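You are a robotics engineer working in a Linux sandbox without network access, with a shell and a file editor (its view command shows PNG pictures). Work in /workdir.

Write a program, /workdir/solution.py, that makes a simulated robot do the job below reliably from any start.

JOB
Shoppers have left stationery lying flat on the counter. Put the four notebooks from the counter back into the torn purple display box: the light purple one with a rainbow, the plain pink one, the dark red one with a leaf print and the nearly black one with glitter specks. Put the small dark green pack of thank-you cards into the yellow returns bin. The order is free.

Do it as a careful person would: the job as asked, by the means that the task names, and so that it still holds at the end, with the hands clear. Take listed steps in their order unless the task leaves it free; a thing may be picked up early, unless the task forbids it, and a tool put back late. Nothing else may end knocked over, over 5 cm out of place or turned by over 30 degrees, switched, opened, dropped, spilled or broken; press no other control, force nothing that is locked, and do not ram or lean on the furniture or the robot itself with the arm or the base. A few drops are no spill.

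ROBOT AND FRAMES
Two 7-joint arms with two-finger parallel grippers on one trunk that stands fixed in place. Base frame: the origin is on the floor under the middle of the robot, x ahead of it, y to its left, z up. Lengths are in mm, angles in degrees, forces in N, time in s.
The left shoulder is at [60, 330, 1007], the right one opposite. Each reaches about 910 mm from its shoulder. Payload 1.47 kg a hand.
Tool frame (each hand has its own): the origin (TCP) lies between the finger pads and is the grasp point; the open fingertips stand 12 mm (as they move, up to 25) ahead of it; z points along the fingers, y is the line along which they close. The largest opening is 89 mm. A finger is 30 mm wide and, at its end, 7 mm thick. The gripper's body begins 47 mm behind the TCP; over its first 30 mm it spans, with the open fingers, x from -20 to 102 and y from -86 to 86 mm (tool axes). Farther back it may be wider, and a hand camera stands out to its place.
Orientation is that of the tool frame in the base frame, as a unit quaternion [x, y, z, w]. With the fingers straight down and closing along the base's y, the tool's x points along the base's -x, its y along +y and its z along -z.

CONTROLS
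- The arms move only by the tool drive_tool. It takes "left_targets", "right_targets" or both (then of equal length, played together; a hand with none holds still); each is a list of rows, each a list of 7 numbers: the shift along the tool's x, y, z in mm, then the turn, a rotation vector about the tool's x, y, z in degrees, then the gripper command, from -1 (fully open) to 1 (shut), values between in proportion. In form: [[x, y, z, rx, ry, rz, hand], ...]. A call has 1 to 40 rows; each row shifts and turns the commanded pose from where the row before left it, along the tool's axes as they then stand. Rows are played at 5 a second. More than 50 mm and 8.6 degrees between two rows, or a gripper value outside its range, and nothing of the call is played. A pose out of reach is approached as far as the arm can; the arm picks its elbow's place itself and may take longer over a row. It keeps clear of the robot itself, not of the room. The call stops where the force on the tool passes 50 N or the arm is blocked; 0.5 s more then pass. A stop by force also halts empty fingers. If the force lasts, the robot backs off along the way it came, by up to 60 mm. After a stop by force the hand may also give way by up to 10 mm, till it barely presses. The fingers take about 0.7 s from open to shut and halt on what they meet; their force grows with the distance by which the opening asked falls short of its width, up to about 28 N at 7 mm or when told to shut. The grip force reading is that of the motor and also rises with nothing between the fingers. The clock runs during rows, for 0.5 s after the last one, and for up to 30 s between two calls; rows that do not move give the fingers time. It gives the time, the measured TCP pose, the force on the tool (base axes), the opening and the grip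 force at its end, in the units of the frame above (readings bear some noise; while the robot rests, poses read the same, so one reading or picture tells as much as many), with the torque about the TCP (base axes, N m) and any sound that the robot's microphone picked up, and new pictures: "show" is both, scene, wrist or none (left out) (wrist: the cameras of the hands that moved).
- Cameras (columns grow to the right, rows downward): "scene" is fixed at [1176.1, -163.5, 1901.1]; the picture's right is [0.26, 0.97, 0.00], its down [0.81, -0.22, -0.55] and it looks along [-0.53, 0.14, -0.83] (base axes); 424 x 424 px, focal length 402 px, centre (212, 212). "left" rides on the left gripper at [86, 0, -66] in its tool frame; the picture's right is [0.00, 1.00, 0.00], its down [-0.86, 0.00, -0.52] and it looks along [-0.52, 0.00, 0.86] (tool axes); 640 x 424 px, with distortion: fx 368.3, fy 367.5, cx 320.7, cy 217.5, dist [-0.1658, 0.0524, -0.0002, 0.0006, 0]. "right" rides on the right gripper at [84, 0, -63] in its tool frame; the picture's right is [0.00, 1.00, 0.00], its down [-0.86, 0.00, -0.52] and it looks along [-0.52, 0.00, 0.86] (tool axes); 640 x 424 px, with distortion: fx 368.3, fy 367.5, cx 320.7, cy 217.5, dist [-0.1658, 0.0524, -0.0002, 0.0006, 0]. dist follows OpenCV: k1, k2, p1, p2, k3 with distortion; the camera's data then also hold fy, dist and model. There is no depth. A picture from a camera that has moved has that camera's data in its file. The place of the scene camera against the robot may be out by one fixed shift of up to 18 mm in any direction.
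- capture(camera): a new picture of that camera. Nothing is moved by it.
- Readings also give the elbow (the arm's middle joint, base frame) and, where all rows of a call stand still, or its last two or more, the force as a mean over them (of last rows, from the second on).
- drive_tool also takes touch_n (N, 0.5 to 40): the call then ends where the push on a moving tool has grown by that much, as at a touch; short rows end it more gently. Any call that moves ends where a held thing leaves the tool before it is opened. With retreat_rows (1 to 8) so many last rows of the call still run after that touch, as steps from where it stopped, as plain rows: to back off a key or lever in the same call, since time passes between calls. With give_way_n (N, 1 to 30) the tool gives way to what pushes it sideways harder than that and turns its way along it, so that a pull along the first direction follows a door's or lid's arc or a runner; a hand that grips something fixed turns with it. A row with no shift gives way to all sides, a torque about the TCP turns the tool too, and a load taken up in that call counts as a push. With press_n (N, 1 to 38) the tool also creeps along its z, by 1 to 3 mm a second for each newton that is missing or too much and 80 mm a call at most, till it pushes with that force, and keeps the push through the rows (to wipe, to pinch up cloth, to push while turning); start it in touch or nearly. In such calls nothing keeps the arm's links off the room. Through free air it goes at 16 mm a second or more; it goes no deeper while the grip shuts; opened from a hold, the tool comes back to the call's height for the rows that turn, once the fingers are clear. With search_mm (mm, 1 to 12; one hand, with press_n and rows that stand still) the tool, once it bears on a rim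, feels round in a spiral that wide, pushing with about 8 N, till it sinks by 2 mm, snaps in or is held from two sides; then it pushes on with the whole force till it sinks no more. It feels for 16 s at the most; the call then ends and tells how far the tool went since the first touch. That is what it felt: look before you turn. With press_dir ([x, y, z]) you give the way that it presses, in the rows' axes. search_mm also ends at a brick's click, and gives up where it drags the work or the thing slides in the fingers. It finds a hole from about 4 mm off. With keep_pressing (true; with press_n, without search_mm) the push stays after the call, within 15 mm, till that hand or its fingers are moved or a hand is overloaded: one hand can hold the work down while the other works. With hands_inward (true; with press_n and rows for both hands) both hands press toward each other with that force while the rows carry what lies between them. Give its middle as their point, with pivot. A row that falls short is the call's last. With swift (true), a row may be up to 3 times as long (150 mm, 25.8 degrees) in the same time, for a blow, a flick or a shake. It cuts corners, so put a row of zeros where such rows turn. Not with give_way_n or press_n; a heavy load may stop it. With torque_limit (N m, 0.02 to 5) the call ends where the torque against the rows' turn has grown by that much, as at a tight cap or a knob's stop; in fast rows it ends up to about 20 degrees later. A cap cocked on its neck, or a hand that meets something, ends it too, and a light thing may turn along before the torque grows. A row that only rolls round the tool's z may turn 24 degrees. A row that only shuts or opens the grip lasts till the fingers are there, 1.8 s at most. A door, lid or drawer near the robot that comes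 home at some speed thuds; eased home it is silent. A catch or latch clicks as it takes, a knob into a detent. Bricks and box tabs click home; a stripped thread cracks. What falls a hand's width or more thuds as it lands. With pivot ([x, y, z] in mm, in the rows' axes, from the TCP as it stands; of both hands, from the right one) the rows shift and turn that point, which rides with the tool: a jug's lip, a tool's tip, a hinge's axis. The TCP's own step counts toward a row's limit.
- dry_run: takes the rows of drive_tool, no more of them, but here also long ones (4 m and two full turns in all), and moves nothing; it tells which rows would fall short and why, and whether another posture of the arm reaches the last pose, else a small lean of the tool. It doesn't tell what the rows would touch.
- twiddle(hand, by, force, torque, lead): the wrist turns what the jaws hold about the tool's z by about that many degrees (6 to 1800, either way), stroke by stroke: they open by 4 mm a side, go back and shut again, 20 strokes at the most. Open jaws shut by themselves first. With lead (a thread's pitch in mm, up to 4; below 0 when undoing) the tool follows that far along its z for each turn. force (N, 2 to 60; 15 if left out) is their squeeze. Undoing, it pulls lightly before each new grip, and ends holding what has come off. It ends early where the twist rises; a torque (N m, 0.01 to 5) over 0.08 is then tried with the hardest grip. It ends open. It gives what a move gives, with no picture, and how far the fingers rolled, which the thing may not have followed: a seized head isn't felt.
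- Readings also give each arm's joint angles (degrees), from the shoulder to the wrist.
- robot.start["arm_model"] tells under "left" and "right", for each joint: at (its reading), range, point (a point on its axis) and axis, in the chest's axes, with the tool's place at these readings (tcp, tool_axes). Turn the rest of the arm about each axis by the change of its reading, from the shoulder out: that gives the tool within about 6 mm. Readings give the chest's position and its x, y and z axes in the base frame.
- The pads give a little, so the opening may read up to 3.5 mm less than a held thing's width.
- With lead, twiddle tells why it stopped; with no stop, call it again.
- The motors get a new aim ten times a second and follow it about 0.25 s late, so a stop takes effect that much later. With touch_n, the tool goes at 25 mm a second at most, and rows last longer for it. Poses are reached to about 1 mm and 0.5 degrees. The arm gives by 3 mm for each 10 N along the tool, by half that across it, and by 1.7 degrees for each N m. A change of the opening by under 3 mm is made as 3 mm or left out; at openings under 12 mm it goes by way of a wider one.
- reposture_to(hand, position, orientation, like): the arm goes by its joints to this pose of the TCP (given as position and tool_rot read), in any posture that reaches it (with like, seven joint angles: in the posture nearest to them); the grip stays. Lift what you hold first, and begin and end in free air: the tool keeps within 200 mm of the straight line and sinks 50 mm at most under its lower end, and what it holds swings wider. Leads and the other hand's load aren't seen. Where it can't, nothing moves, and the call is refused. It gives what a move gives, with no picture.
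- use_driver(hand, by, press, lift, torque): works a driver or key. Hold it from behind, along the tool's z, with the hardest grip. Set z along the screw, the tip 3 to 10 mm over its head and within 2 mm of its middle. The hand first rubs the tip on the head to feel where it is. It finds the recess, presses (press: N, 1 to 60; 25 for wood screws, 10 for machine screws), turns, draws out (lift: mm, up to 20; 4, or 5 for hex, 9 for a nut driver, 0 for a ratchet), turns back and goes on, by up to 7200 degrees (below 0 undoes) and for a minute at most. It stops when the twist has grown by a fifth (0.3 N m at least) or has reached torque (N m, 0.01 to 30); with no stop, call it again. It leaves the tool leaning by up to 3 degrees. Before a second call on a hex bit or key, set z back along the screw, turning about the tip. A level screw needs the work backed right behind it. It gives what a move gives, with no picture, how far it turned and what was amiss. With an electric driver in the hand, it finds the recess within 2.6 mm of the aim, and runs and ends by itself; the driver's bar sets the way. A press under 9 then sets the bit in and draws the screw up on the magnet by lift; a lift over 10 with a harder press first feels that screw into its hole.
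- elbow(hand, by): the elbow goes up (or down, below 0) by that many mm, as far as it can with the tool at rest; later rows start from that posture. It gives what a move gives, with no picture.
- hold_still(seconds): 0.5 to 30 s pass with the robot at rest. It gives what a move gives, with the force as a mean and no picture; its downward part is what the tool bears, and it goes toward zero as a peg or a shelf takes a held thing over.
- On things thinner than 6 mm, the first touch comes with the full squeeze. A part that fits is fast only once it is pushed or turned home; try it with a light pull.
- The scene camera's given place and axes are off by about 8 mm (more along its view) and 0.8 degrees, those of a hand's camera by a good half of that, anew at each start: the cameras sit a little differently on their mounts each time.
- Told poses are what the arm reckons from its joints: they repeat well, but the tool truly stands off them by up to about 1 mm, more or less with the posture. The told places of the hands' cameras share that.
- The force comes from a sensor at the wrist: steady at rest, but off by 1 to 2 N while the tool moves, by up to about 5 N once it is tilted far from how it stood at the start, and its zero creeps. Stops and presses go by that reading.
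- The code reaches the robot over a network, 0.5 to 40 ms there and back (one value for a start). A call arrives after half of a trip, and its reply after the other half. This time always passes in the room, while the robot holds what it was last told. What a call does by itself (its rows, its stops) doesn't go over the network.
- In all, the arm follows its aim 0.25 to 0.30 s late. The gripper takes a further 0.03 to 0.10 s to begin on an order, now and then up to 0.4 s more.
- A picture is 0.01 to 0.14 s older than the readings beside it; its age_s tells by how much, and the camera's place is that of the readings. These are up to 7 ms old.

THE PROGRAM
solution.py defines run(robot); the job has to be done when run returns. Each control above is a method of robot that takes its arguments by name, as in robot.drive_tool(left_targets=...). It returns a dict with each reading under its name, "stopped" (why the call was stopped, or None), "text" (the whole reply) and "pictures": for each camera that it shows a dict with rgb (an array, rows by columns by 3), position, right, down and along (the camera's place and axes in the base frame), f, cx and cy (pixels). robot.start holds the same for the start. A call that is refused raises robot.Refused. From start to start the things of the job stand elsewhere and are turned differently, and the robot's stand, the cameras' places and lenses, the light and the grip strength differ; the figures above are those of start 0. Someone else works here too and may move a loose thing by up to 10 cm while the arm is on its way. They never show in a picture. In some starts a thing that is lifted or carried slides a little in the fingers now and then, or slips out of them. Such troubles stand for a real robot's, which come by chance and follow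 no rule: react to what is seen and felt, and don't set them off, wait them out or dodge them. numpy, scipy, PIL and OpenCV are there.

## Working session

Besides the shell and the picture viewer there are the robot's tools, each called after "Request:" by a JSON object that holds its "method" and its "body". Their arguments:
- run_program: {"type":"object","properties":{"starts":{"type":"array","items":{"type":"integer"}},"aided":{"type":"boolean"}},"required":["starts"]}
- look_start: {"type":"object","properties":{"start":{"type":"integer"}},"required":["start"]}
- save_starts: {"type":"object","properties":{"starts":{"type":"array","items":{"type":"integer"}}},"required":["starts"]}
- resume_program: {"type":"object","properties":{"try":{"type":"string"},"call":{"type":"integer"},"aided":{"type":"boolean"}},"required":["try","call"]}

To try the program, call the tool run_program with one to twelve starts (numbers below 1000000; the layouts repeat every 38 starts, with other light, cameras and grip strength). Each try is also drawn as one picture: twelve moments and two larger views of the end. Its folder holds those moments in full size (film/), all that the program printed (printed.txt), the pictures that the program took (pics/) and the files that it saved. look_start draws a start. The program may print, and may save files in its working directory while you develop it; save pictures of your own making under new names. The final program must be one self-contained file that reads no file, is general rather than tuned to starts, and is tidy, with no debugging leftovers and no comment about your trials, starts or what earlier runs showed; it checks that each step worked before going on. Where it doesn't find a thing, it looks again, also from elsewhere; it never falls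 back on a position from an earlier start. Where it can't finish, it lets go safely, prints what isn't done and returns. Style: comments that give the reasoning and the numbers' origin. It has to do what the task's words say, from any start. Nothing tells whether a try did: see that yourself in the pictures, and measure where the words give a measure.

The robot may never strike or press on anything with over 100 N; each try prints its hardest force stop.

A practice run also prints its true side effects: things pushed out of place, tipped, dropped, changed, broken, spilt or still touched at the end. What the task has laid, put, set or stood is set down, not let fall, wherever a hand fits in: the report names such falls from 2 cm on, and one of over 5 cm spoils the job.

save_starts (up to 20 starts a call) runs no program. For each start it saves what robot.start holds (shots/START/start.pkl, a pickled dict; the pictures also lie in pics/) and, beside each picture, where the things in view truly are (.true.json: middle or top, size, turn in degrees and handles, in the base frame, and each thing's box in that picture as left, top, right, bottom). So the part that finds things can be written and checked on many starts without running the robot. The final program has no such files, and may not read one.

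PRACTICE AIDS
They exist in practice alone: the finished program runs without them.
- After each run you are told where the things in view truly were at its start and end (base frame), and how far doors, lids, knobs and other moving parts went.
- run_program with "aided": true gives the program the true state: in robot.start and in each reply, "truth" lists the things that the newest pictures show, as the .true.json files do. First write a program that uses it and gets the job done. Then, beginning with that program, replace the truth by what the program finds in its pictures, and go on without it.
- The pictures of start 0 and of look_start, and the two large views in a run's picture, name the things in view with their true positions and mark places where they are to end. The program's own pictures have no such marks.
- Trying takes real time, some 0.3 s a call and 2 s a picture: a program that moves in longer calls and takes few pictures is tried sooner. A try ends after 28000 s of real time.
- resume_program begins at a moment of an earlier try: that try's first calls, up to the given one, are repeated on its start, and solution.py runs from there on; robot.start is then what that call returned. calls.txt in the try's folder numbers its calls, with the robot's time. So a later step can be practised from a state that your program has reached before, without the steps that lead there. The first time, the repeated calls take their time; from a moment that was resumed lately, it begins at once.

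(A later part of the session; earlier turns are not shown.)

```bash
cd /workdir && cat src/c_kin.py src/d_space.py src/e_body.py
```

```text
# -------------------------------------------------------------------------------- kinematics

def skew(v):
    return np.array([[0, -v[2], v[1]], [v[2], 0, -v[0]], [-v[1], v[0], 0]])


class Arm:
    """Forward and inverse kinematics of one arm, for many postures at once (rows of q)."""

    def __init__(self, model, chest):
        self.at = np.array(model["at"], float)
        self.low, self.high = np.array(model["range"], float).T
        self.points = np.array(model["point"], float) + chest
        self.axes = np.array([unit(a) for a in model["axis"]])
        self.tcp = np.array(model["tcp"], float) + chest
        self.tool = Rotation.from_matrix(np.array(model["tool_axes"]).T).as_matrix()
        self.shoulder = self.points[1]

        # Spheres that cover the links: (link, centre, radius). The housings of the shoulder,
        # elbow and wrist stand out sideways along their joints' axes.
        _, shoulder, upper, elbow, _, wrist, flange = self.points
        forearm = elbow + (wrist - elbow) - self.axes[4] * np.dot(wrist - elbow, self.axes[4])
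        spheres = [(2, shoulder + (upper - shoulder) * t, 60) for t in (0.3, 0.55, 0.8)]
        spheres += [(4, forearm + (wrist - forearm) * t, 52) for t in (0, 0.2, 0.4, 0.6, 0.8)]
        for side in (-1, 1):
            spheres += [(1, shoulder + side * 55 * self.axes[1], 62),
                        (3, elbow + side * 45 * self.axes[3], 58),
                        (4, wrist + side * 45 * self.axes[5], 48)]
        spheres += [(5, flange - self.tool[:, 2] * d, 46) for d in (10, 55, 100)]
        self.links, self.centres, self.radii = (np.array(column) for column in zip(*spheres))

    def frames(self, q):
        """The motion (rotation, shift) of each link since the model's own posture."""
        angles = np.radians(np.atleast_2d(q) - self.at)
        rot, shift = np.tile(np.eye(3), (len(angles), 1, 1)), np.zeros((len(angles), 3))
        rots, shifts = [], []
        for angle, axis, point in zip(angles.T, self.axes, self.points):
            k = skew(axis)
            moved = rot @ (np.eye(3) + np.sin(angle)[:, None, None] * k
                           + (1 - np.cos(angle))[:, None, None] * (k @ k))
            rot, shift = moved, shift + rot @ point - moved @ point
            rots.append(rot)
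            shifts.append(shift)
        return np.stack(rots, 1), np.stack(shifts, 1)

    def pose(self, q):
        rots, shifts = self.frames(q)
        return rots[:, 6] @ self.tcp + shifts[:, 6], rots[:, 6] @ self.tool

    def spheres(self, q):
        rots, shifts = self.frames(q)
        return np.einsum("nkij,kj->nki", rots[:, self.links], self.centres) + shifts[:, self.links]

    def solve(self, q, position, rotation, rounds, centring=False):
        """Damped least squares from q. Returns the postures and what they miss by, in mm."""
        lever = 200.0  # mm of position that a radian of orientation counts for
        q = np.array(q, float)
        middle, half = (self.high + self.low) / 2, (self.high - self.low) / 2
        for i in range(rounds + 1):
            rots, shifts = self.frames(q)
            tcp = rots[:, 6] @ self.tcp + shifts[:, 6]
            twist = Rotation.from_matrix(rotation @ (rots[:, 6] @ self.tool).transpose(0, 2, 1))
            error = np.concatenate([position - tcp, twist.as_rotvec() * lever], 1)
            if i == rounds:
                return q, np.linalg.norm(error, axis=1)
            joint_axes = np.einsum("nkij,kj->nki", rots, self.axes)
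            joints = np.einsum("nkij,kj->nki", rots, self.points) + shifts
            jac = np.concatenate([np.cross(joint_axes, tcp[:, None] - joints), joint_axes * lever], 2)
            jac = jac.transpose(0, 2, 1)
            inverse = np.linalg.solve(jac @ jac.transpose(0, 2, 1) + 60 * np.eye(6), jac).transpose(0, 2, 1)
            # With centring, the spare seventh freedom keeps the joints off their stops.
            drift = -0.12 * ((q - middle) / half) ** 9 * (centring and i < rounds - 2)
            error = error - np.einsum("nij,nj->ni", jac, drift)
            step = np.degrees(drift + np.einsum("nij,nj->ni", inverse, error))
            step *= np.minimum(1, 25 / np.maximum(abs(step).max(1, keepdims=True), 1e-9))
            q = np.clip(q + step, self.low + 2, self.high - 2)


# ------------------------------------------------------------------------------------- space

ORIGIN = np.zeros(3)


def solid(place, xs, ys, zs, pad=0.0):
    """An upright block given in a place's frame, swollen by pad."""
    low, high = np.array([xs, ys, zs], float).T
    return np.array([*from_place(place, (low + high) / 2), place[2], *(high - low) / 2, pad])


def ball(centre, radius):
    return np.array([*centre, 0, 0, 0, 0, radius])


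# The robot's stand: base plate, camera mast and the two arms' columns.
STAND = [solid(ORIGIN, (-130, 160), (-455, 455), (680, 740)),
         solid(ORIGIN, (-100, -100), (0, 0), (740, 1900), 30),
         solid(ORIGIN, (60, 60), (330, 330), (740, 960), 62),
         solid(ORIGIN, (60, 60), (-330, -330), (740, 960), 62)]

# What stands fixed on and around the counter, in the counter's frame, measured from pictures.
FURNITURE = (((0, 760), (-2000, 0), (0, TOP), 0),  # the counter itself
             ((-22, 0), (-2000, 0), (0, 800), 0),  # drawer handles
             ((265, 570), (-865, -620), (TOP, 918), 3),  # price checker, less the rim next to the bin
             ((525, 660), (-860, -600), (915, 1160), 15),  # its display
             ((355, 545), (-1050, -910), (TOP, 965), 10),  # printer
             (*TRAY, 3),
             ((325, 800), (10, 1200), (0, 1700), 15),  # shelves beside the counter
             ((190, 800), (10, 1200), (0, 680), 15),  # their deeper lower boards
             ((630, 800), (-2000, 0), (1060, 1700), 15))  # pegboard with hooks


def container_solids(kind, place, pad=2.0):
    if kind == "bin":
        x, y, high = BIN_X, BIN_Y, (TOP, TOP + BIN_BACK)
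        return ([solid(place, (s * x, s * x), (-y, y), high, pad + 1) for s in (-0.985, 0.985)]
                + [solid(place, (-x, x), (s * y, s * y), high, pad + 1) for s in (-0.985, 0.985)])
    x, y = BOX_X - 1, BOX_Y - 1
    parts = [((x, x), (-y, y), BOX_BACK), ((-FLAP_REACH, -x), (-BOX_GAP, BOX_GAP), FLAP_HIGH),
             ((-x, -x), (BOX_GAP, y), BOX_FRONT), ((-x, -x), (-y, -BOX_GAP), BOX_FRONT)]
    for side in (-y, y):  # the sloping side walls, in two steps
        parts += [((-x, 20), (side, side), (BOX_FRONT + BOX_BACK) / 2 + 3),
                  ((20, x), (side, side), BOX_BACK)]
    return [solid(place, xs, ys, (TOP, TOP + high), pad + 1) for xs, ys, high in parts]


def clearance(solids, centres, radii):
    """For each row of spheres, its least distance from the solids; 100 stands for more."""
    least = np.full(len(centres), 100.0)
    low, high = centres.min((0, 1)), centres.max((0, 1))
    for block in solids:
        reach = np.hypot(*block[4:6]), np.hypot(*block[4:6]), block[6]
        apart = np.maximum(low - block[:3], block[:3] - high) - reach
        if apart.max() < 100 + block[7] + radii.max():
            out = abs(into_place(block[[0, 1, 3]], centres) - UP * block[2]) - block[4:7]
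            distance = np.linalg.norm(np.maximum(out, 0), axis=-1) + np.minimum(out.max(-1), 0)
            least = np.minimum(least, (distance - radii).min(-1) - block[7])
    return least


def fingertip(gap):
    """How far the fingertips stand ahead of the TCP: the fingers swing forward as they shut."""
    return np.interp(gap, (0, 20, 40, 67, 89), (24.4, 24, 22.5, 19.3, 12))


@dataclass(frozen=True)
class Load:
    """A flat thing in the jaws; it lies in the tool's x-z plane."""
    flat: Flat
    depth: float  # how far the fingertips reach over it
    aside: float = 0.0  # the x of its middle

    @property
    def ahead(self):
        """From the TCP to its free edge."""
        return fingertip(self.flat.thick) - self.depth + self.flat.along

    @property
    def middle(self):
        return np.array([self.aside, 0, self.ahead - self.flat.along / 2])

    @property
    def foot(self):
        """The middle of its free edge."""
        return np.array([self.aside, 0, self.ahead])


def hand_shape(gap, load=None):
    """Spheres (x, y, z, radius) in the tool's frame that cover the hand and its load."""
    tip = fingertip(gap)
    knuckle = np.interp(gap, (6, 40, 89), (55, 68, 86)), np.interp(gap, (6, 40, 89), (-41, -48, -66))
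    finger = [(x, gap / 2 + 3.5, tip - 4, 4) for x in (-10, 0, 10)]
    for x in (-8, 8):
        finger += [(x, gap / 2 + 6.5, tip - back, 7) for back in (16, 28, 40)]
        link = np.linspace((gap / 2 + 12, tip - 46), (knuckle[0] - 9, knuckle[1] - 4), 3)
        finger += [(x, y, z, 10) for y, z in (*link, ((knuckle[0] + 32) / 2, knuckle[1] - 16))]
    shape = finger + [(x, -y, z, r) for x, y, z, r in finger]
    shape += [(0, y, -70, 24) for y in (-27, 0, 27)]  # body
    shape += [(0, y, z, 36) for y in (-15, 15) for z in (-100, -130)]
    shape += [(78, 0, -72, 30), (46, 0, -88, 26)]  # camera and its bracket
    if load is not None:
        r = load.flat.thick / 2 + 0.5
        side, front, back = load.flat.across / 2 - r, load.ahead - r, load.ahead - load.flat.along + r
        xs = load.aside + np.linspace(-side, side, 9)
        shape += [(x, 0, z, r) for x in xs[[0, -1]] for z in np.linspace(back, front, 12)]
        shape += [(x, 0, z, r) for x in xs[1:-1] for z in (back, front)]
    return np.array(shape, float)


def placed(shape, positions, rotations):
    """The centres and radii of a shape's spheres at each of these tool poses."""
    return positions[:, None] + shape[:, :3] @ rotations.transpose(0, 2, 1), shape[:, 3]


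def between(start, end, pace):
    """Poses from just after start to end, no more than pace (mm, degrees) apart."""
    twist = Rotation.from_matrix(start[1].T @ end[1]).as_rotvec(degrees=True)
    count = max(1, np.linalg.norm(end[0] - start[0]) / pace[0], np.linalg.norm(twist) / pace[1])
    shares = np.linspace(0, 1, int(np.ceil(count)) + 1)[1:, None]
    return (start[0] + shares * (end[0] - start[0]),
            start[1] @ Rotation.from_rotvec(shares * twist, degrees=True).as_matrix())


# ------------------------------------------------------------------------------------ motion

WRIST, WRIST_REACH = 247.0, 720.0  # from the TCP back to the wrist; from the shoulder out to it
JOINT_ROOM = 13.0  # nearer to a stop than this, the arm's own planner swings the elbow about
TRAVEL_ROOM, LINK_ROOM, HAND_ROOM = 25.0, 12.0, 2.0  # clearances kept
PARKED = np.array([0.0, -28, 0, 46, 0, 70, 0])  # upright, within 230 mm of the first axis
JOINT_WEIGHTS = np.array([1.0, 1.0, 0.8, 0.8, 0.5, 0.5, 0.3])  # how far each joint swings things


@dataclass
class Move:
    """A way of doing a step: tool poses to be run straight through, each with its hand shape."""
    hand: str
    steps: list  # of (position, rotation, shape)
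    cost: float = 0.0
    detail: object = None
    onward: list = None  # of (cost, posture): the ways to begin the step after this one


def swing(a, b):
    """How much an arm has to move between two postures."""
    return np.linalg.norm((a - b) * JOINT_WEIGHTS, axis=-1)


class Body:
    """The robot's two arms: readings, collision checks, planning and moving."""

    def __init__(self, robot):
        self.robot, self.state = robot, robot.start
        chest = np.array(self.state["chest position"])
        self.arms = {hand: Arm(self.state["arm_model"][hand], chest) for hand in HANDS}
        self.asked = dict.fromkeys(HANDS, OPEN)  # the openings last ordered
        self.loads = dict.fromkeys(HANDS)
        self.mounts = dict.fromkeys(("scene", *HANDS), np.zeros(3))  # see View
        self.room = []  # the solids around the robot
        self.random = np.random.default_rng(0)

    def pose(self, hand):
        return (np.array(self.state[hand + "_position"], float),
                Rotation.from_quat(self.state[hand + "_tool_rot"]).as_matrix())

    def joints(self, hand):
        return np.array(self.state[hand + "_joint angles"], float)

    def gap(self, hand):
        return self.state[hand + "_finger_gap"]

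    def shape(self, hand):
        return hand_shape(self.gap(hand), self.loads[hand])

    def spheres(self, hand):
        """The centres and radii of the spheres that cover an arm as it now stands."""
        arm, (position, rotation) = self.arms[hand], self.pose(hand)
        centres, radii = placed(self.shape(hand), position[None], rotation[None])
        return np.vstack([arm.spheres(self.joints(hand))[0], centres[0]]), np.r_[arm.radii, radii]

    def view(self, camera, picture, counter):
        columns = lattice([60], [-330, 330], np.arange(760, 1000, 45))
        centres, radii = zip(*map(self.spheres, HANDS), (columns, np.full(len(columns), 62)))
        return View(picture, self.mounts[camera], np.concatenate(centres), np.concatenate(radii), counter)

    def solids(self, hand, alone):
        """What this arm has to avoid; alone, the other arm is taken to be parked."""
        if alone:
            return self.room + STAND + [solid(self.arms[other(hand)].shoulder * (1, 1, 0),
                                              (0, 0), (0, 0), (1000, 1800), 130)]
        return self.room + STAND + [ball(c, r + 15) for c, r in zip(*self.spheres(other(hand))) if r >= 10]

    def link_room(self, hand, q, solids):
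        """The clearance of the links from the solids, and of the hand from its own upper arm."""
        arm = self.arms[hand]
        centres = arm.spheres(q)
        upper = arm.links < 3  # these always touch their own column
        room = clearance(solids, centres[:, ~upper], arm.radii[~upper])
        room = np.minimum(room, clearance(self.room + STAND[:2], centres[:, upper], arm.radii[upper]))
        parts, radii = placed(np.array([[0, 0, -40, 70], [70, 0, -75, 40]]), *arm.pose(q))
        apart = np.linalg.norm(parts[:, :, None] - centres[:, None, arm.links < 4], axis=-1)
        return np.minimum(room, (apart - radii[:, None] - arm.radii[arm.links < 4]).min((1, 2)))

    # ---- planning

    def entries(self, move, slack=0.0, here=False):
        """The postures from which a move can be run through, as (cost, posture).
        slack asks for more room all round; here, for the posture that the arm is in."""
        arm, solids = self.arms[move.hand], self.solids(move.hand, alone=not here)
        if any(np.linalg.norm(p - r[:, 2] * WRIST - arm.shoulder) > WRIST_REACH for p, r, _ in move.steps):
            return []
        track = [move.steps[0][:2]]
        for start, end in zip([move.steps[0]] + move.steps, move.steps):
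            if clearance(solids, *placed(end[2], *between(start, end, (8, 3)))).min() < HAND_ROOM:
                return []
            track += zip(*between(start, end, (45, 14)))
        now = self.joints(move.hand)
        seeds = np.vstack([now, now + self.random.normal(0, 20, (5, 7)),
                           self.random.uniform(arm.low, arm.high, (42, 7)) * 0.8])
        entry, miss = arm.solve([now], *track[0], 6) if here else arm.solve(seeds, *track[0], 22, True)
        entry = entry[miss < 1.5]
        entry = entry[np.unique(np.round(entry / 15), axis=0, return_index=True)[1]]
        q, worst = entry, np.zeros(len(entry))
        for position, rotation in track[1:]:  # the robot follows rows by least joint motion, too
            if not len(q):
                break
            moved, miss = arm.solve(q, position, rotation, 3)
            stops = np.minimum(moved - arm.low, arm.high - moved).min(1) - JOINT_ROOM - slack
            room = self.link_room(move.hand, moved, solids) - LINK_ROOM - slack
            jump = abs(moved - q).max(1)
            worst = np.maximum(worst, 6 * np.maximum(25 - stops, 0) + 3 * np.maximum(50 - room, 0)
                               + 10 * np.maximum(jump - 15, 0))
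            good = (miss < 1.5) & (stops > 0) & (room > 0) & (jump < 28)
            entry, q, worst = entry[good], moved[good], worst[good]
        costs = move.cost + worst + 3 * np.maximum(-35 - entry[:, 1], 0)  # it avoids leaning far back
        if move.onward:  # a load is best carried the short way
            later, postures = map(np.array, zip(*move.onward))
            costs += (later + 2 * swing(q[:, None], postures)).min(1)
        return list(zip(costs, entry))

    def rank(self, moves, patience=25, **options):
        """The feasible ones among the moves as (cost, move, posture), cheapest first, with the way
        there included."""
        found, since = [], 0
        for move in sorted(moves, key=lambda m: m.cost):
            if found and (since > patience or move.cost > found[0][0]):
                break
            weight = 1 if self.loads[move.hand] is None else 2
            ways = [(cost + weight * swing(q, self.joints(move.hand)), move, q)
                    for cost, q in self.entries(move, **options)]
            found = sorted(found + sorted(ways, key=lambda f: f[0])[:2], key=lambda f: f[0])
            since += bool(found)
        return found

    def route(self, hand, goal, growth, within):
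        """Postures that lead to the goal through free air, or None. A lazy roadmap: the shortest
        chain of random postures is checked, and a blocked link is struck out, till one is clear.
        growth: mm of clearance to be gained per degree away from a tight end. within: a further
        clearance to be kept, as a function of the load's middle."""
        arm, start, shape = self.arms[hand], self.joints(hand), self.shape(hand)
        solids = self.solids(hand, alone=False)

        def room(q):
            positions, rotations = arm.pose(q)
            least = np.minimum(self.link_room(hand, q, solids),
                               clearance(solids, *placed(shape, positions, rotations)))
            if within is None:
                return least
            return np.minimum(least, within(positions + rotations @ self.loads[hand].middle))

        ends = np.array([start, goal])
        tight = room(ends) - 4

        def clear(q):
            away = abs(q[:, None] - ends).max(2)
            return room(q) >= np.minimum(TRAVEL_ROOM, (tight + growth * away).min(1))

        def passable(a, b):
            return clear(np.linspace(a, b, int(abs(b - a).max() / 2.5) + 2)).all()

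        if passable(start, goal):
            return [goal]
        shares = self.random.uniform(0, 1, (400, 1))
        spreads = self.random.choice([10, 20, 35, 55], (400, 1))
        nodes = start + shares * (goal - start) + spreads * self.random.normal(size=(400, 7))
        nodes = np.clip(nodes, arm.low + 5, arm.high - 5)
        nodes = np.vstack([ends, nodes[clear(nodes)][:150]])
        lengths = swing(nodes[:, None], nodes) ** 1.1 + 10
        checked = set()
        for _ in range(400):
            before = dijkstra(lengths, indices=1, return_predecessors=True)[1]
            chain = [0]
            while before[chain[-1]] >= 0:
                chain.append(before[chain[-1]])
            if len(chain) < 2:
                break
            for a, b in zip(chain, chain[1:]):
                if (a, b) not in checked and not passable(nodes[a], nodes[b]):
                    lengths[a, b] = lengths[b, a] = 0  # no link
                    break
                checked.add((a, b))
            else:
                return list(nodes[chain[1:]])
        return None

    # ---- moving

    def track(self, hand, poses, pace):
        """The poses with so many put in between that none is over pace (mm, degrees) away."""
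        return [pose for start, end in zip([self.pose(hand), *poses], poses)
                for pose in zip(*between(start, end, pace))]

    def rows(self, hand, track):
        grip = np.clip(1 - 2 * self.asked[hand] / OPEN, -1, 1)
        rows = []
        for (start, own), (end, rotation) in zip([self.pose(hand), *track], track):
            twist = Rotation.from_matrix(own.T @ rotation).as_rotvec(degrees=True)
            rows.append([float(v) for v in (*own.T @ (end - start), *twist, grip)])
        return {hand + "_targets": rows[:40]}

    def glide(self, hand, poses, pace=(35, 7), **options):
        """Moves straight through the poses. With touch_n, tells whether it ended at a touch."""
        track = self.track(hand, poses, pace)
        while track:
            self.state = self.robot.drive_tool(**self.rows(hand, track), **options)
            self.check_load(hand)
            stopped, played = self.state["stopped"], 40
            if stopped and "left the tool" in stopped:
                # With the load still there, or none to lose, the robot has mistaken a pressed
                # thing for a held one.
                played = int(re.search(r"row (\d+)|$", stopped)[1] or 1)
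                if played >= len(track):
                    track, poses = [], [self.pose(hand)]
            elif stopped and "touch_n" in options:
                return True
            elif stopped:
                raise Trouble(stopped)
            track = self.track(hand, track[played:], (pace[0] + 6, pace[1] + 1))
        if np.linalg.norm(self.pose(hand)[0] - poses[-1][0]) > 12:
            raise Trouble(f"the {hand} hand fell short")
        return False

    def grip(self, hand, gap):
        self.asked[hand] = gap
        if abs(self.gap(hand) - gap) > 3:
            self.state = self.robot.drive_tool(**self.rows(hand, [self.pose(hand)]))

    def check_load(self, hand):
        """The shut jaws read the thing's thickness, less up to 3.5 mm, for as long as it is there."""
        load = self.loads[hand]
        if load is not None and self.state["stopped"]:
            self.state = self.robot.hold_still(seconds=0.5) | {"stopped": self.state["stopped"]}
        if load is not None and not 2.5 < self.gap(hand) < load.flat.thick + 4:
            self.loads[hand] = None
            raise Dropped(f"the {load.flat.name} is not in the {hand} hand")

    def hop(self, hand, q):
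        """Goes to a posture; tells whether the robot took it rather than another with that pose."""
        (position,), (rotation,) = self.arms[hand].pose(q)
        self.state = self.robot.reposture_to(
            hand=hand, position=position.tolist(), like=q.tolist(),
            orientation=Rotation.from_matrix(rotation).as_quat().tolist())
        self.check_load(hand)
        if self.state["stopped"]:
            raise Trouble(self.state["stopped"])
        return self.is_at(hand, q)

    def is_at(self, hand, q):
        arm, now = self.arms[hand], self.joints(hand)
        return (np.linalg.norm(arm.spheres(now) - arm.spheres(q), axis=-1).max() < 40
                and abs(now - q).max() < 25)

    def travel(self, hand, goal, within=None):
        """Takes an arm through free air to a posture, in hops short enough to keep to the route."""
        for growth in (0.7, 0.7, 0.1, 0.1, 0.1):
            route = self.route(hand, goal, growth, within if growth > 0.5 else None)
            if route is None:
                continue
            hops = []
            for a, b in zip([self.joints(hand)] + route, route):
                span = abs((b - a) * np.maximum(JOINT_WEIGHTS, 0.6)).max()
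                hops += list(np.linspace(a, b, int(span / 60) + 2)[1:]) if span > 1 else []
            with contextlib.suppress(self.robot.Refused):
                if all(self.hop(hand, q) for q in hops[:-1]):
                    if hops:
                        self.hop(hand, hops[-1])
                    return True
        return False

    def park(self, hand):
        """Stands an arm up over its own column, out of the other's way."""
        arm, now, solids = self.arms[hand], self.joints(hand), self.solids(hand, alone=False)
        out = self.pose(hand)[0] - arm.shoulder
        if out[2] > 620 and np.hypot(*out[:2]) < 230:
            return True
        goals = PARKED + np.outer(np.arange(-150, 151, 30), np.eye(7)[0])
        room = np.minimum(self.link_room(hand, goals, solids),
                          clearance(solids, *placed(self.shape(hand), *arm.pose(goals))))
        costs = abs(goals[:, 0] - now[0] - now[2] / 2) + 5 * np.maximum(TRAVEL_ROOM + 15 - room, 0)
        return any(self.travel(hand, goal) for goal in goals[np.argsort(costs)[:3]])

    def can_run(self, move):
        """Whether a move runs from the present posture, by this model and by the robot's own."""
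        if not self.entries(move, -6, here=True):
            return False
        rows = self.rows(move.hand, self.track(move.hand, move.steps, (400, 90)))
        return not self.robot.dry_run(**rows).get(move.hand + " hand would fall short")

    def begin(self, moves, within=None):
        """Takes an arm to the start of the best of the moves that proves feasible; returns it."""
        for _, move, q in self.rank(moves)[:6]:
            if not self.park(other(move.hand)):  # the two are in each other's way
                self.park(move.hand)
            if self.park(other(move.hand)) and self.travel(move.hand, q, within) and self.can_run(move):
                return move
        raise NoWay("no arm has a way to do this step")

    def back_off(self, hand):
        """After a mishap: out along the roomiest of a few short ways."""
        position, rotation = self.pose(hand)
        solids, shape = self.solids(hand, alone=False), self.shape(hand)
        ways = [[(position - rotation[:, 2] * back, rotation),
                 (position - rotation[:, 2] * back + UP * up, rotation)]
                for back, up in ((0, 0), (0, 110), (60, 60), (110, 0))]

        def room(way):
            rooms = [clearance(solids, *placed(shape, *between(a, b, (8, 3))))
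                     for a, b in zip([(position, rotation)] + way, way)]
            return 3 * min(np.concatenate(rooms).min(), 5) + min(rooms[-1][-1], 60)

        with contextlib.suppress(Trouble, self.robot.Refused):
            self.glide(hand, max(ways, key=room), (15, 5))
```

```bash
cd /workdir && cat src/f_lane.py src/g_plan.py
```

```text
# ----------------------------------------------------------------------------------- sliding

def separation(places, half, place, size):
    """How far rectangles at these places keep from another one; below 0 they overlap."""
    dx, dy = places[:, 0] - place[0], places[:, 1] - place[1]
    own, its = np.radians(places[:, 2]), np.radians(place[2])
    c, s = abs(np.cos(own - its)), abs(np.sin(own - its))
    gaps = []
    for yaw, a, b in ((own, half, size), (its, size, half)):
        gaps += [abs(dx * np.cos(yaw) + dy * np.sin(yaw)) - a[0] - b[0] * c - b[1] * s,
                 abs(dy * np.cos(yaw) - dx * np.sin(yaw)) - a[1] - b[0] * s - b[1] * c]
    return np.max(gaps, 0)


class Lane:
    """The cheapest ways to slide one thing across the counter, in the counter's frame."""
    PITCH = np.array([10.0, 15.0, 15.0])

    def __init__(self, flat, start, fixed, loose, shoulders):
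        """fixed and loose: (place, half sizes) of what must not be met, and of the other things."""
        self.half, self.start = (flat.length / 2, flat.width / 2), start
        self.fixed, self.loose, self.shoulders = fixed, loose, shoulders
        ticks = [np.arange(low, high, pitch) for low, high, pitch in zip(
            (20, -1500, 0), (max(200, start[0] + 60), -20, 180), self.PITCH)]
        self.grid = lattice(*ticks)
        index = np.arange(len(self.grid)).reshape([len(t) for t in ticks])
        ends = np.array([np.roll(index, step, (0, 1, 2)).ravel() for step in
                         ((1, 0, 0), (0, 1, 0), (1, 1, 0), (1, -1, 0), (0, 0, 1))]).ravel()
        starts = np.tile(index.ravel(), 5)
        near = np.abs(self.grid[starts, :2] - self.grid[ends, :2]).max(1) < 20  # only yaw wraps round
        starts, ends, strain = starts[near], ends[near], self.strain(self.grid)
        efforts = self.length(self.grid[starts], self.grid[ends]) * (strain[starts] + strain[ends]) / 2
        links = sparse.csr_matrix((efforts, (starts, ends)), shape=(index.size, index.size))
        self.costs, self.before = dijkstra(links, directed=False, indices=self.node(start),
                                           return_predecessors=True)

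    def node(self, place):
        apart = self.grid - place
        apart[:, 2] = wrap(apart[:, 2], 180)
        return np.argmin(((apart / self.PITCH) ** 2).sum(1))

    def strain(self, places):
        """The cost of each mm at these places: 1 in the open, steeply more toward any contact."""
        strain = 1 + ramp(places[:, 0], 75, 25) + 2 * np.maximum(0, np.maximum(20 - places[:, 0], places[:, 1] + 55))
        for others, room, weight in ((self.fixed, 28, 6.0), (self.loose, 16, 2.0)):
            for place, size in others:
                gap = separation(places, self.half, place, size)
                strain += weight * (ramp(gap, room, 0) ** 2 + np.maximum(2 - gap, 0))
        return strain

    def length(self, a, b):
        """A degree counts as a mm, but for much more where no hand reaches well enough to twist."""
        reach = np.linalg.norm(a[:, None, :2] - self.shoulders, axis=2).min(1)
        return (np.linalg.norm((b - a)[:, :2], axis=1)
                + abs(wrap(b - a, 180)[:, 2]) * (1 + 6 * ramp(reach, 600, 760)))

    def efforts(self, places):
        strain = self.strain(places)
        return np.cumsum(self.length(places[:-1], places[1:]) * (strain[:-1] + strain[1:]) / 2)

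    def strokes(self, goal):
        """The ends of straight strokes that lead toward the goal, each with what is left after it."""
        chain = [self.node(goal)]
        while self.before[chain[-1]] >= 0:
            chain.append(self.before[chain[-1]])
        path = np.vstack([self.start, self.grid[chain[-2:0:-1]], goal])
        path[:, 2] = np.unwrap(path[:, 2], period=180)
        efforts = self.efforts(path)
        return [(end, efforts[-1] - effort) for end, effort in zip(path[1:], efforts)
                if self.efforts(np.linspace(self.start, end, 60))[-1] < 1.1 * effort + 15]


# ------------------------------------------------------------------------------------- moves

CAMERA, CAMERA_TILT = np.array([85.0, 0, -65]), 31.0  # on the hand, from the robot's data
PINCH_GAP = 40.0  # leaves 15 mm above and below the thing as the fingers go round it
EDGE_ROOM = 7.0  # between the lower fingertip and the counter's front
PINCH_DEPTH = {"box": (22, 32, 32), "bin": (17, 23, 28)}  # least, planned and most
FINGER_HALF, TIP_HALF = 15.0, 12.0  # half the width of a finger, and of its very end
CIRCLE, SLIDE_PER_DEGREE = 10.0, 2.4  # see circles
RELEASE_GAP, LAY_GAP = 16.0, 32.0
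LEAN = 6.0  # a 7 by 152 mm notebook tips over from 2.6 degrees on, so it surely falls to the wall
FIRST_FOOT, NEXT_FOOT = 47.0, 16.0  # from a side wall, and from notebook to notebook: room for a finger


def look_moves(hand, shoulder, shape, point, distance):
    """Poses from which the hand's camera looks at a point, the more steeply the better."""
    out = bearing(point - shoulder)
    for tilt, spin, farther in itertools.product((0, 20, 40, 55), range(0, 360, 45), (0, 120)):
        along = turn(heading(out - 90), tilt) @ -UP
        rotation = axes(along, heading(out + spin)) @ turn((0, 1, 0), CAMERA_TILT)
        position = point - along * (distance + farther) - rotation @ CAMERA
        yield Move(hand, [(position, rotation, shape)], 3 * tilt + farther / 2)


def holds(flat, twist):
    """Where the two fingertips may press: (spot on the cover, direction of the line between them,
    cost). For a twist, spread across one end is best: pressed in the middle, a thing grips the
    counter at all four corners, with more leverage than the fingers have."""
    ends = [((s * (flat.length / 2 - 19), 0), 90, 0) for s in (1, -1)]
    sides = [((0, s * (flat.width / 2 - 19)), 0, 10 + twist / 3) for s in (1, -1)]
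    middle = [((0, 0), line, 10 + twist / 2) for line in range(0, 180, 30)]
    return ends + sides + middle


def stroke_moves(hand, shoulder, flat, counter, start, end):
    """Ways to press a thing's cover and slide it from start to end (in the counter's frame). The
    fingers are fully open, where they are stiffest."""
    twist = abs(end[2] - start[2])
    places = np.linspace(start, end, int(max(np.hypot(*(end - start)[:2]) / 40, twist / 8)) + 2)
    places = [combine(counter, place) for place in places]
    shape = hand_shape(OPEN)
    shape[shape[:, 2] < -20, 3] += CIRCLE * (circles(start, end) > 0)
    for spot, line, cost in holds(flat, twist):
        tips = np.array(spot) + np.outer((-1, 1), heading(line)[:2]) * (OPEN / 2 + 3.5)
        tips = into_place(counter, [from_place(place, tips) for place in places])
        inside = np.minimum(tips[..., 0], -tips[..., 1])
        if inside.min() < -4 or inside.mean(1).min() < 18:  # past an edge they would tip it up
            continue
        for flip, tilt in itertools.product((0, 180), (0, 18, -18, 33, -33, 46, -46)):
            own = axes(-UP, heading(line + flip + 90)) @ turn((0, 1, 0), tilt)
            # A tilted fingertip bears on its corner, which lies lower than its middle.
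            height = TOP + flat.thick + TIP_HALF * abs(np.sin(np.radians(tilt)))
            rotations = [turn(UP, place[2]) @ own for place in places]
            steps = [(from_place(place, (*spot, height)) - rotation[:, 2] * fingertip(OPEN), rotation, shape)
                     for place, rotation in zip(places, rotations)]
            (first, r0, _), (last, r1, _) = steps[0], steps[-1]
            out = (first - shoulder)[:2]
            if r0[:2, 2] @ unit(out) < -0.05 and np.hypot(*out) > 400:
                continue  # far out, only a lean toward the shoulder helps
            # Before and after, the hand stands back so that its camera sees the whole cover.
            before, after = (np.array([*place[:2], TOP]) + rotation @ (20, 0, -185)
                             for place, rotation in ((places[0], r0), (places[-1], r1)))
            yield Move(hand, [(before, r0, shape), (first + UP * 22, r0, shape), *steps,
                              (last + UP * 22, r1, shape), (after, r1, shape)], cost + 2.5 * abs(tilt))


def circles(start, end):
    """A thing that is sliding anyway turns with little torque. Where a stroke is too short for
    its twist, the fingers go round in so many small circles meanwhile."""
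    wanted = SLIDE_PER_DEGREE * abs(end[2] - start[2]) - np.hypot(*(end - start)[:2])
    return int(np.ceil(wanted / (2 * np.pi * CIRCLE))) if wanted > 12 else 0


def circling(poses, count):
    """The poses of a stroke with that many circles laid over them."""
    if not count:
        return poses
    shares = np.linspace(0, 1, 8 * count + 3)
    ticks = np.linspace(0, 1, len(poses))
    positions = interp1d(ticks, [pose[0] for pose in poses], axis=0)(shares)
    rotations = Slerp(ticks, Rotation.from_matrix([pose[1] for pose in poses]))(shares).as_matrix()
    positions[1:-1] += [CIRCLE * heading(45 * i) for i in range(8 * count + 1)]
    return list(zip(positions, rotations))


def most_aside(flat, slant):
    """A thing that lies aslant overhangs more toward one corner, so the pinch may shift that way."""
    return (flat.across / 2 - FINGER_HALF - 5) * min(1, abs(slant) / 40)


def pinch_inset(flat, slant, depth, aside):
    """How far inside the edge a thing's middle may lie for the lower finger to pass that edge."""
    c, s = abs(heading(slant)[:2])
    return (flat.along / 2 - depth) * c + (aside - FINGER_HALF) * s - EDGE_ROOM


def pinch_moves(hand, flat, counter, place):
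    """Ways to pinch and lift a thing that lies at this place (in the counter's frame), if it
    overhangs far enough: as deep as planned, and as near the middle as that allows."""
    slant = wrap(place[2] + flat.pinch_yaw, 180)
    least, planned, most = PINCH_DEPTH[flat.home]
    grips = [(depth, aside) for depth in np.arange(least, most + 1)
             for aside in np.linspace(0, most_aside(flat, slant), 8)
             if pinch_inset(flat, slant, depth, aside) >= place[0] - 0.01]
    if abs(slant) > 68 or not grips:
        return
    depth, aside = max(grips, key=lambda grip: 10 * min(grip[0], planned) + grip[0] / 2 - grip[1])
    ahead = heading(counter[2] + slant)
    for side in (1, -1):
        load = Load(flat, depth, -aside * side * np.sign(slant))
        rotation = axes(ahead, heading(counter[2] + slant + 90 * side))
        grasp = from_place(counter, (*place[:2], TOP + flat.thick / 2 + 0.5)) - rotation @ load.middle
        empty, full = hand_shape(PINCH_GAP), hand_shape(flat.thick, load)
        inward = heading(counter[2])
        yield Move(hand, [(grasp + shift, rotation, shape) for shift, shape in (
            (UP * 75 - ahead * 48, empty), (-ahead * 48, empty), (-ahead * 3, empty),
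            (UP * 20, hand_shape(flat.thick)), (UP * 32 + inward * 25, full),
            (UP * 85 + inward * 35, full))], 0.0, (load, grasp))


def stand_moves(hand, shoulder, load, box, feet):
    """Ways to stand a notebook in the box, leaning toward a side wall. It comes in through the
    torn front or from above, if need be tilted in its own plane for reach. feet: per side, how
    far from that wall the next one can stand."""
    full, empty = hand_shape(load.flat.thick, load), hand_shape(RELEASE_GAP)
    toward = np.sign(into_place(box, shoulder)[0])
    for side, spare, facing, tilt in itertools.product((1, -1), (0, 7), (0, 180), (0, 15, 30, 45)):
        foot = side * (BOX_Y - WALL - feet[side] - spare)

        def pose(x, y, lift, pitch, lean, shape=full):
            """x and y: of the notebook's lower edge, as it would stand without the pitch."""
            upright = turn((1, 0, 0), -side * lean) @ axes(-UP, heading(facing))
            rotation = turn((0, 1, 0), toward * pitch) @ upright
            drop = (load.flat.along * np.cos(np.radians(pitch)) + load.flat.across * np.sin(np.radians(pitch))) / 2
            middle = (x, y, TOP + WALL + lift + drop) + side * np.sin(np.radians(lean)) * load.flat.along / 2 * np.array([0, 1, 0])
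            return from_place(box, middle - rotation @ load.middle), turn(UP, box[2]) @ rotation, shape

        down = [pose(0, foot, 14, 0, LEAN), pose(0, foot, 2, 0, LEAN), pose(0, foot, 45, 0, LEAN, empty),
                pose(toward * 40, foot / 2, 80, tilt / 2, 0, empty)]
        front = [pose(-215, 0, 55, tilt, 0), pose(-110, 0, 42, tilt, 0), pose(-25, 0, 40, tilt / 2, 0),
                 pose(0, 0, 25, 0, 0)]
        above = [pose(toward * tilt * 1.5, foot / 2, 195, tilt, 0), pose(toward * tilt / 3, foot / 2, 110, tilt / 1.5, 0),
                 pose(0, foot / 2, 40, tilt / 6, 0)]
        for way, cost in ((front, 0), (above, 80)):
            yield Move(hand, way + down, cost + 3 * tilt + 10 * (feet[side] + 2 * spare - FIRST_FOOT),
                       (side, feet[side] + spare))


def pitched(ahead, angle, side):
    """The fingers pointing ahead and down by angle, closing up and down, the camera to one side."""
    return axes(turn(np.cross(UP, ahead), angle) @ ahead, turn(UP, side) @ ahead)


def lay_moves(hand, load, bin_):
    """Ways to set the pack's free edge down by one wall of the bin, with the hand as flat as the
    opposite wall allows. Lengthwise there is more room to let the held edge down afterwards."""
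    flat = load.flat
    full = hand_shape(flat.thick, load)
    for yaw in range(0, 360, 10):
        c, s = abs(heading(yaw)[:2])
        spare = (np.array([BIN_X, BIN_Y]) - WALL - 7
                 - flat.along / 2 * np.array([c, s]) - flat.across / 2 * np.array([s, c]))
        middle = np.minimum(60 * np.array([c, s]), spare) * np.sign(heading(yaw)[:2])
        ahead = heading(bin_[2] + yaw)
        foot = from_place(bin_, (*middle, TOP + WALL + 3)) + ahead * flat.along / 2
        for side, pitch in itertools.product((90, -90), (42, 46, 51, 57)):
            steps = []
            for back, up, flatter in ((45, 115, 10), (15, 60, 3), (0, 14, 0), (0, 3, 0)):
                rotation = pitched(ahead, pitch - flatter, side)
                steps.append((foot - ahead * back + UP * up - rotation @ load.foot, rotation, full))
            cost = 12 * abs(pitch - 46) + 100 * (s > c) + 14 * (11 - min(spare.min(), 11))
            yield Move(hand, steps, cost, (ahead, side))


def release_moves(hand, pose, load, ahead, side):
    """Ways for the lower finger to let the pack's held edge down and get out from under it. The
    cost follows the height from which that edge is left to drop."""
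    along, shape = load.flat.along, hand_shape(LAY_GAP)
    foot = pose[0] + pose[1][:, 2] * load.ahead
    pitch = np.degrees(np.arcsin(-pose[1][2, 2]))

    def step(back, up, angle):
        rotation = pitched(ahead, angle, side)
        lower = rotation[:, 1] * -np.sign(rotation[:2, 1] @ ahead[:2]) * LAY_GAP / 2
        return foot - ahead * back + UP * up - lower - rotation[:, 2] * fingertip(LAY_GAP), rotation, shape

    for steep, back, up in itertools.product((82, 72, 62, 52), (108, 100, 90, 78), (10, 22, 36, 50)):
        drop = max(up, np.sqrt(max(along ** 2 - back ** 2, 0)))
        yield Move(hand, [(*pose, shape), step(back * 0.75, (up + 45) / 2, (pitch + 2 * steep) / 3),
                          step(back, up, steep), step(back + 6, up + 45, steep),
                          step(back + 25, 125, (pitch + steep) / 2 - 8)], 30 * drop + 5 * up, LAY_GAP)
    # Where there is no room or reach for that, the fingers just part and draw back.
    shape = hand_shape(RELEASE_GAP)
    yield Move(hand, [(pose[0] - pose[1][:, 2] * back + UP * up, pose[1], shape)
                      for back, up in ((0, 0), (28, 0), (75, 30))], 3000, RELEASE_GAP)
```

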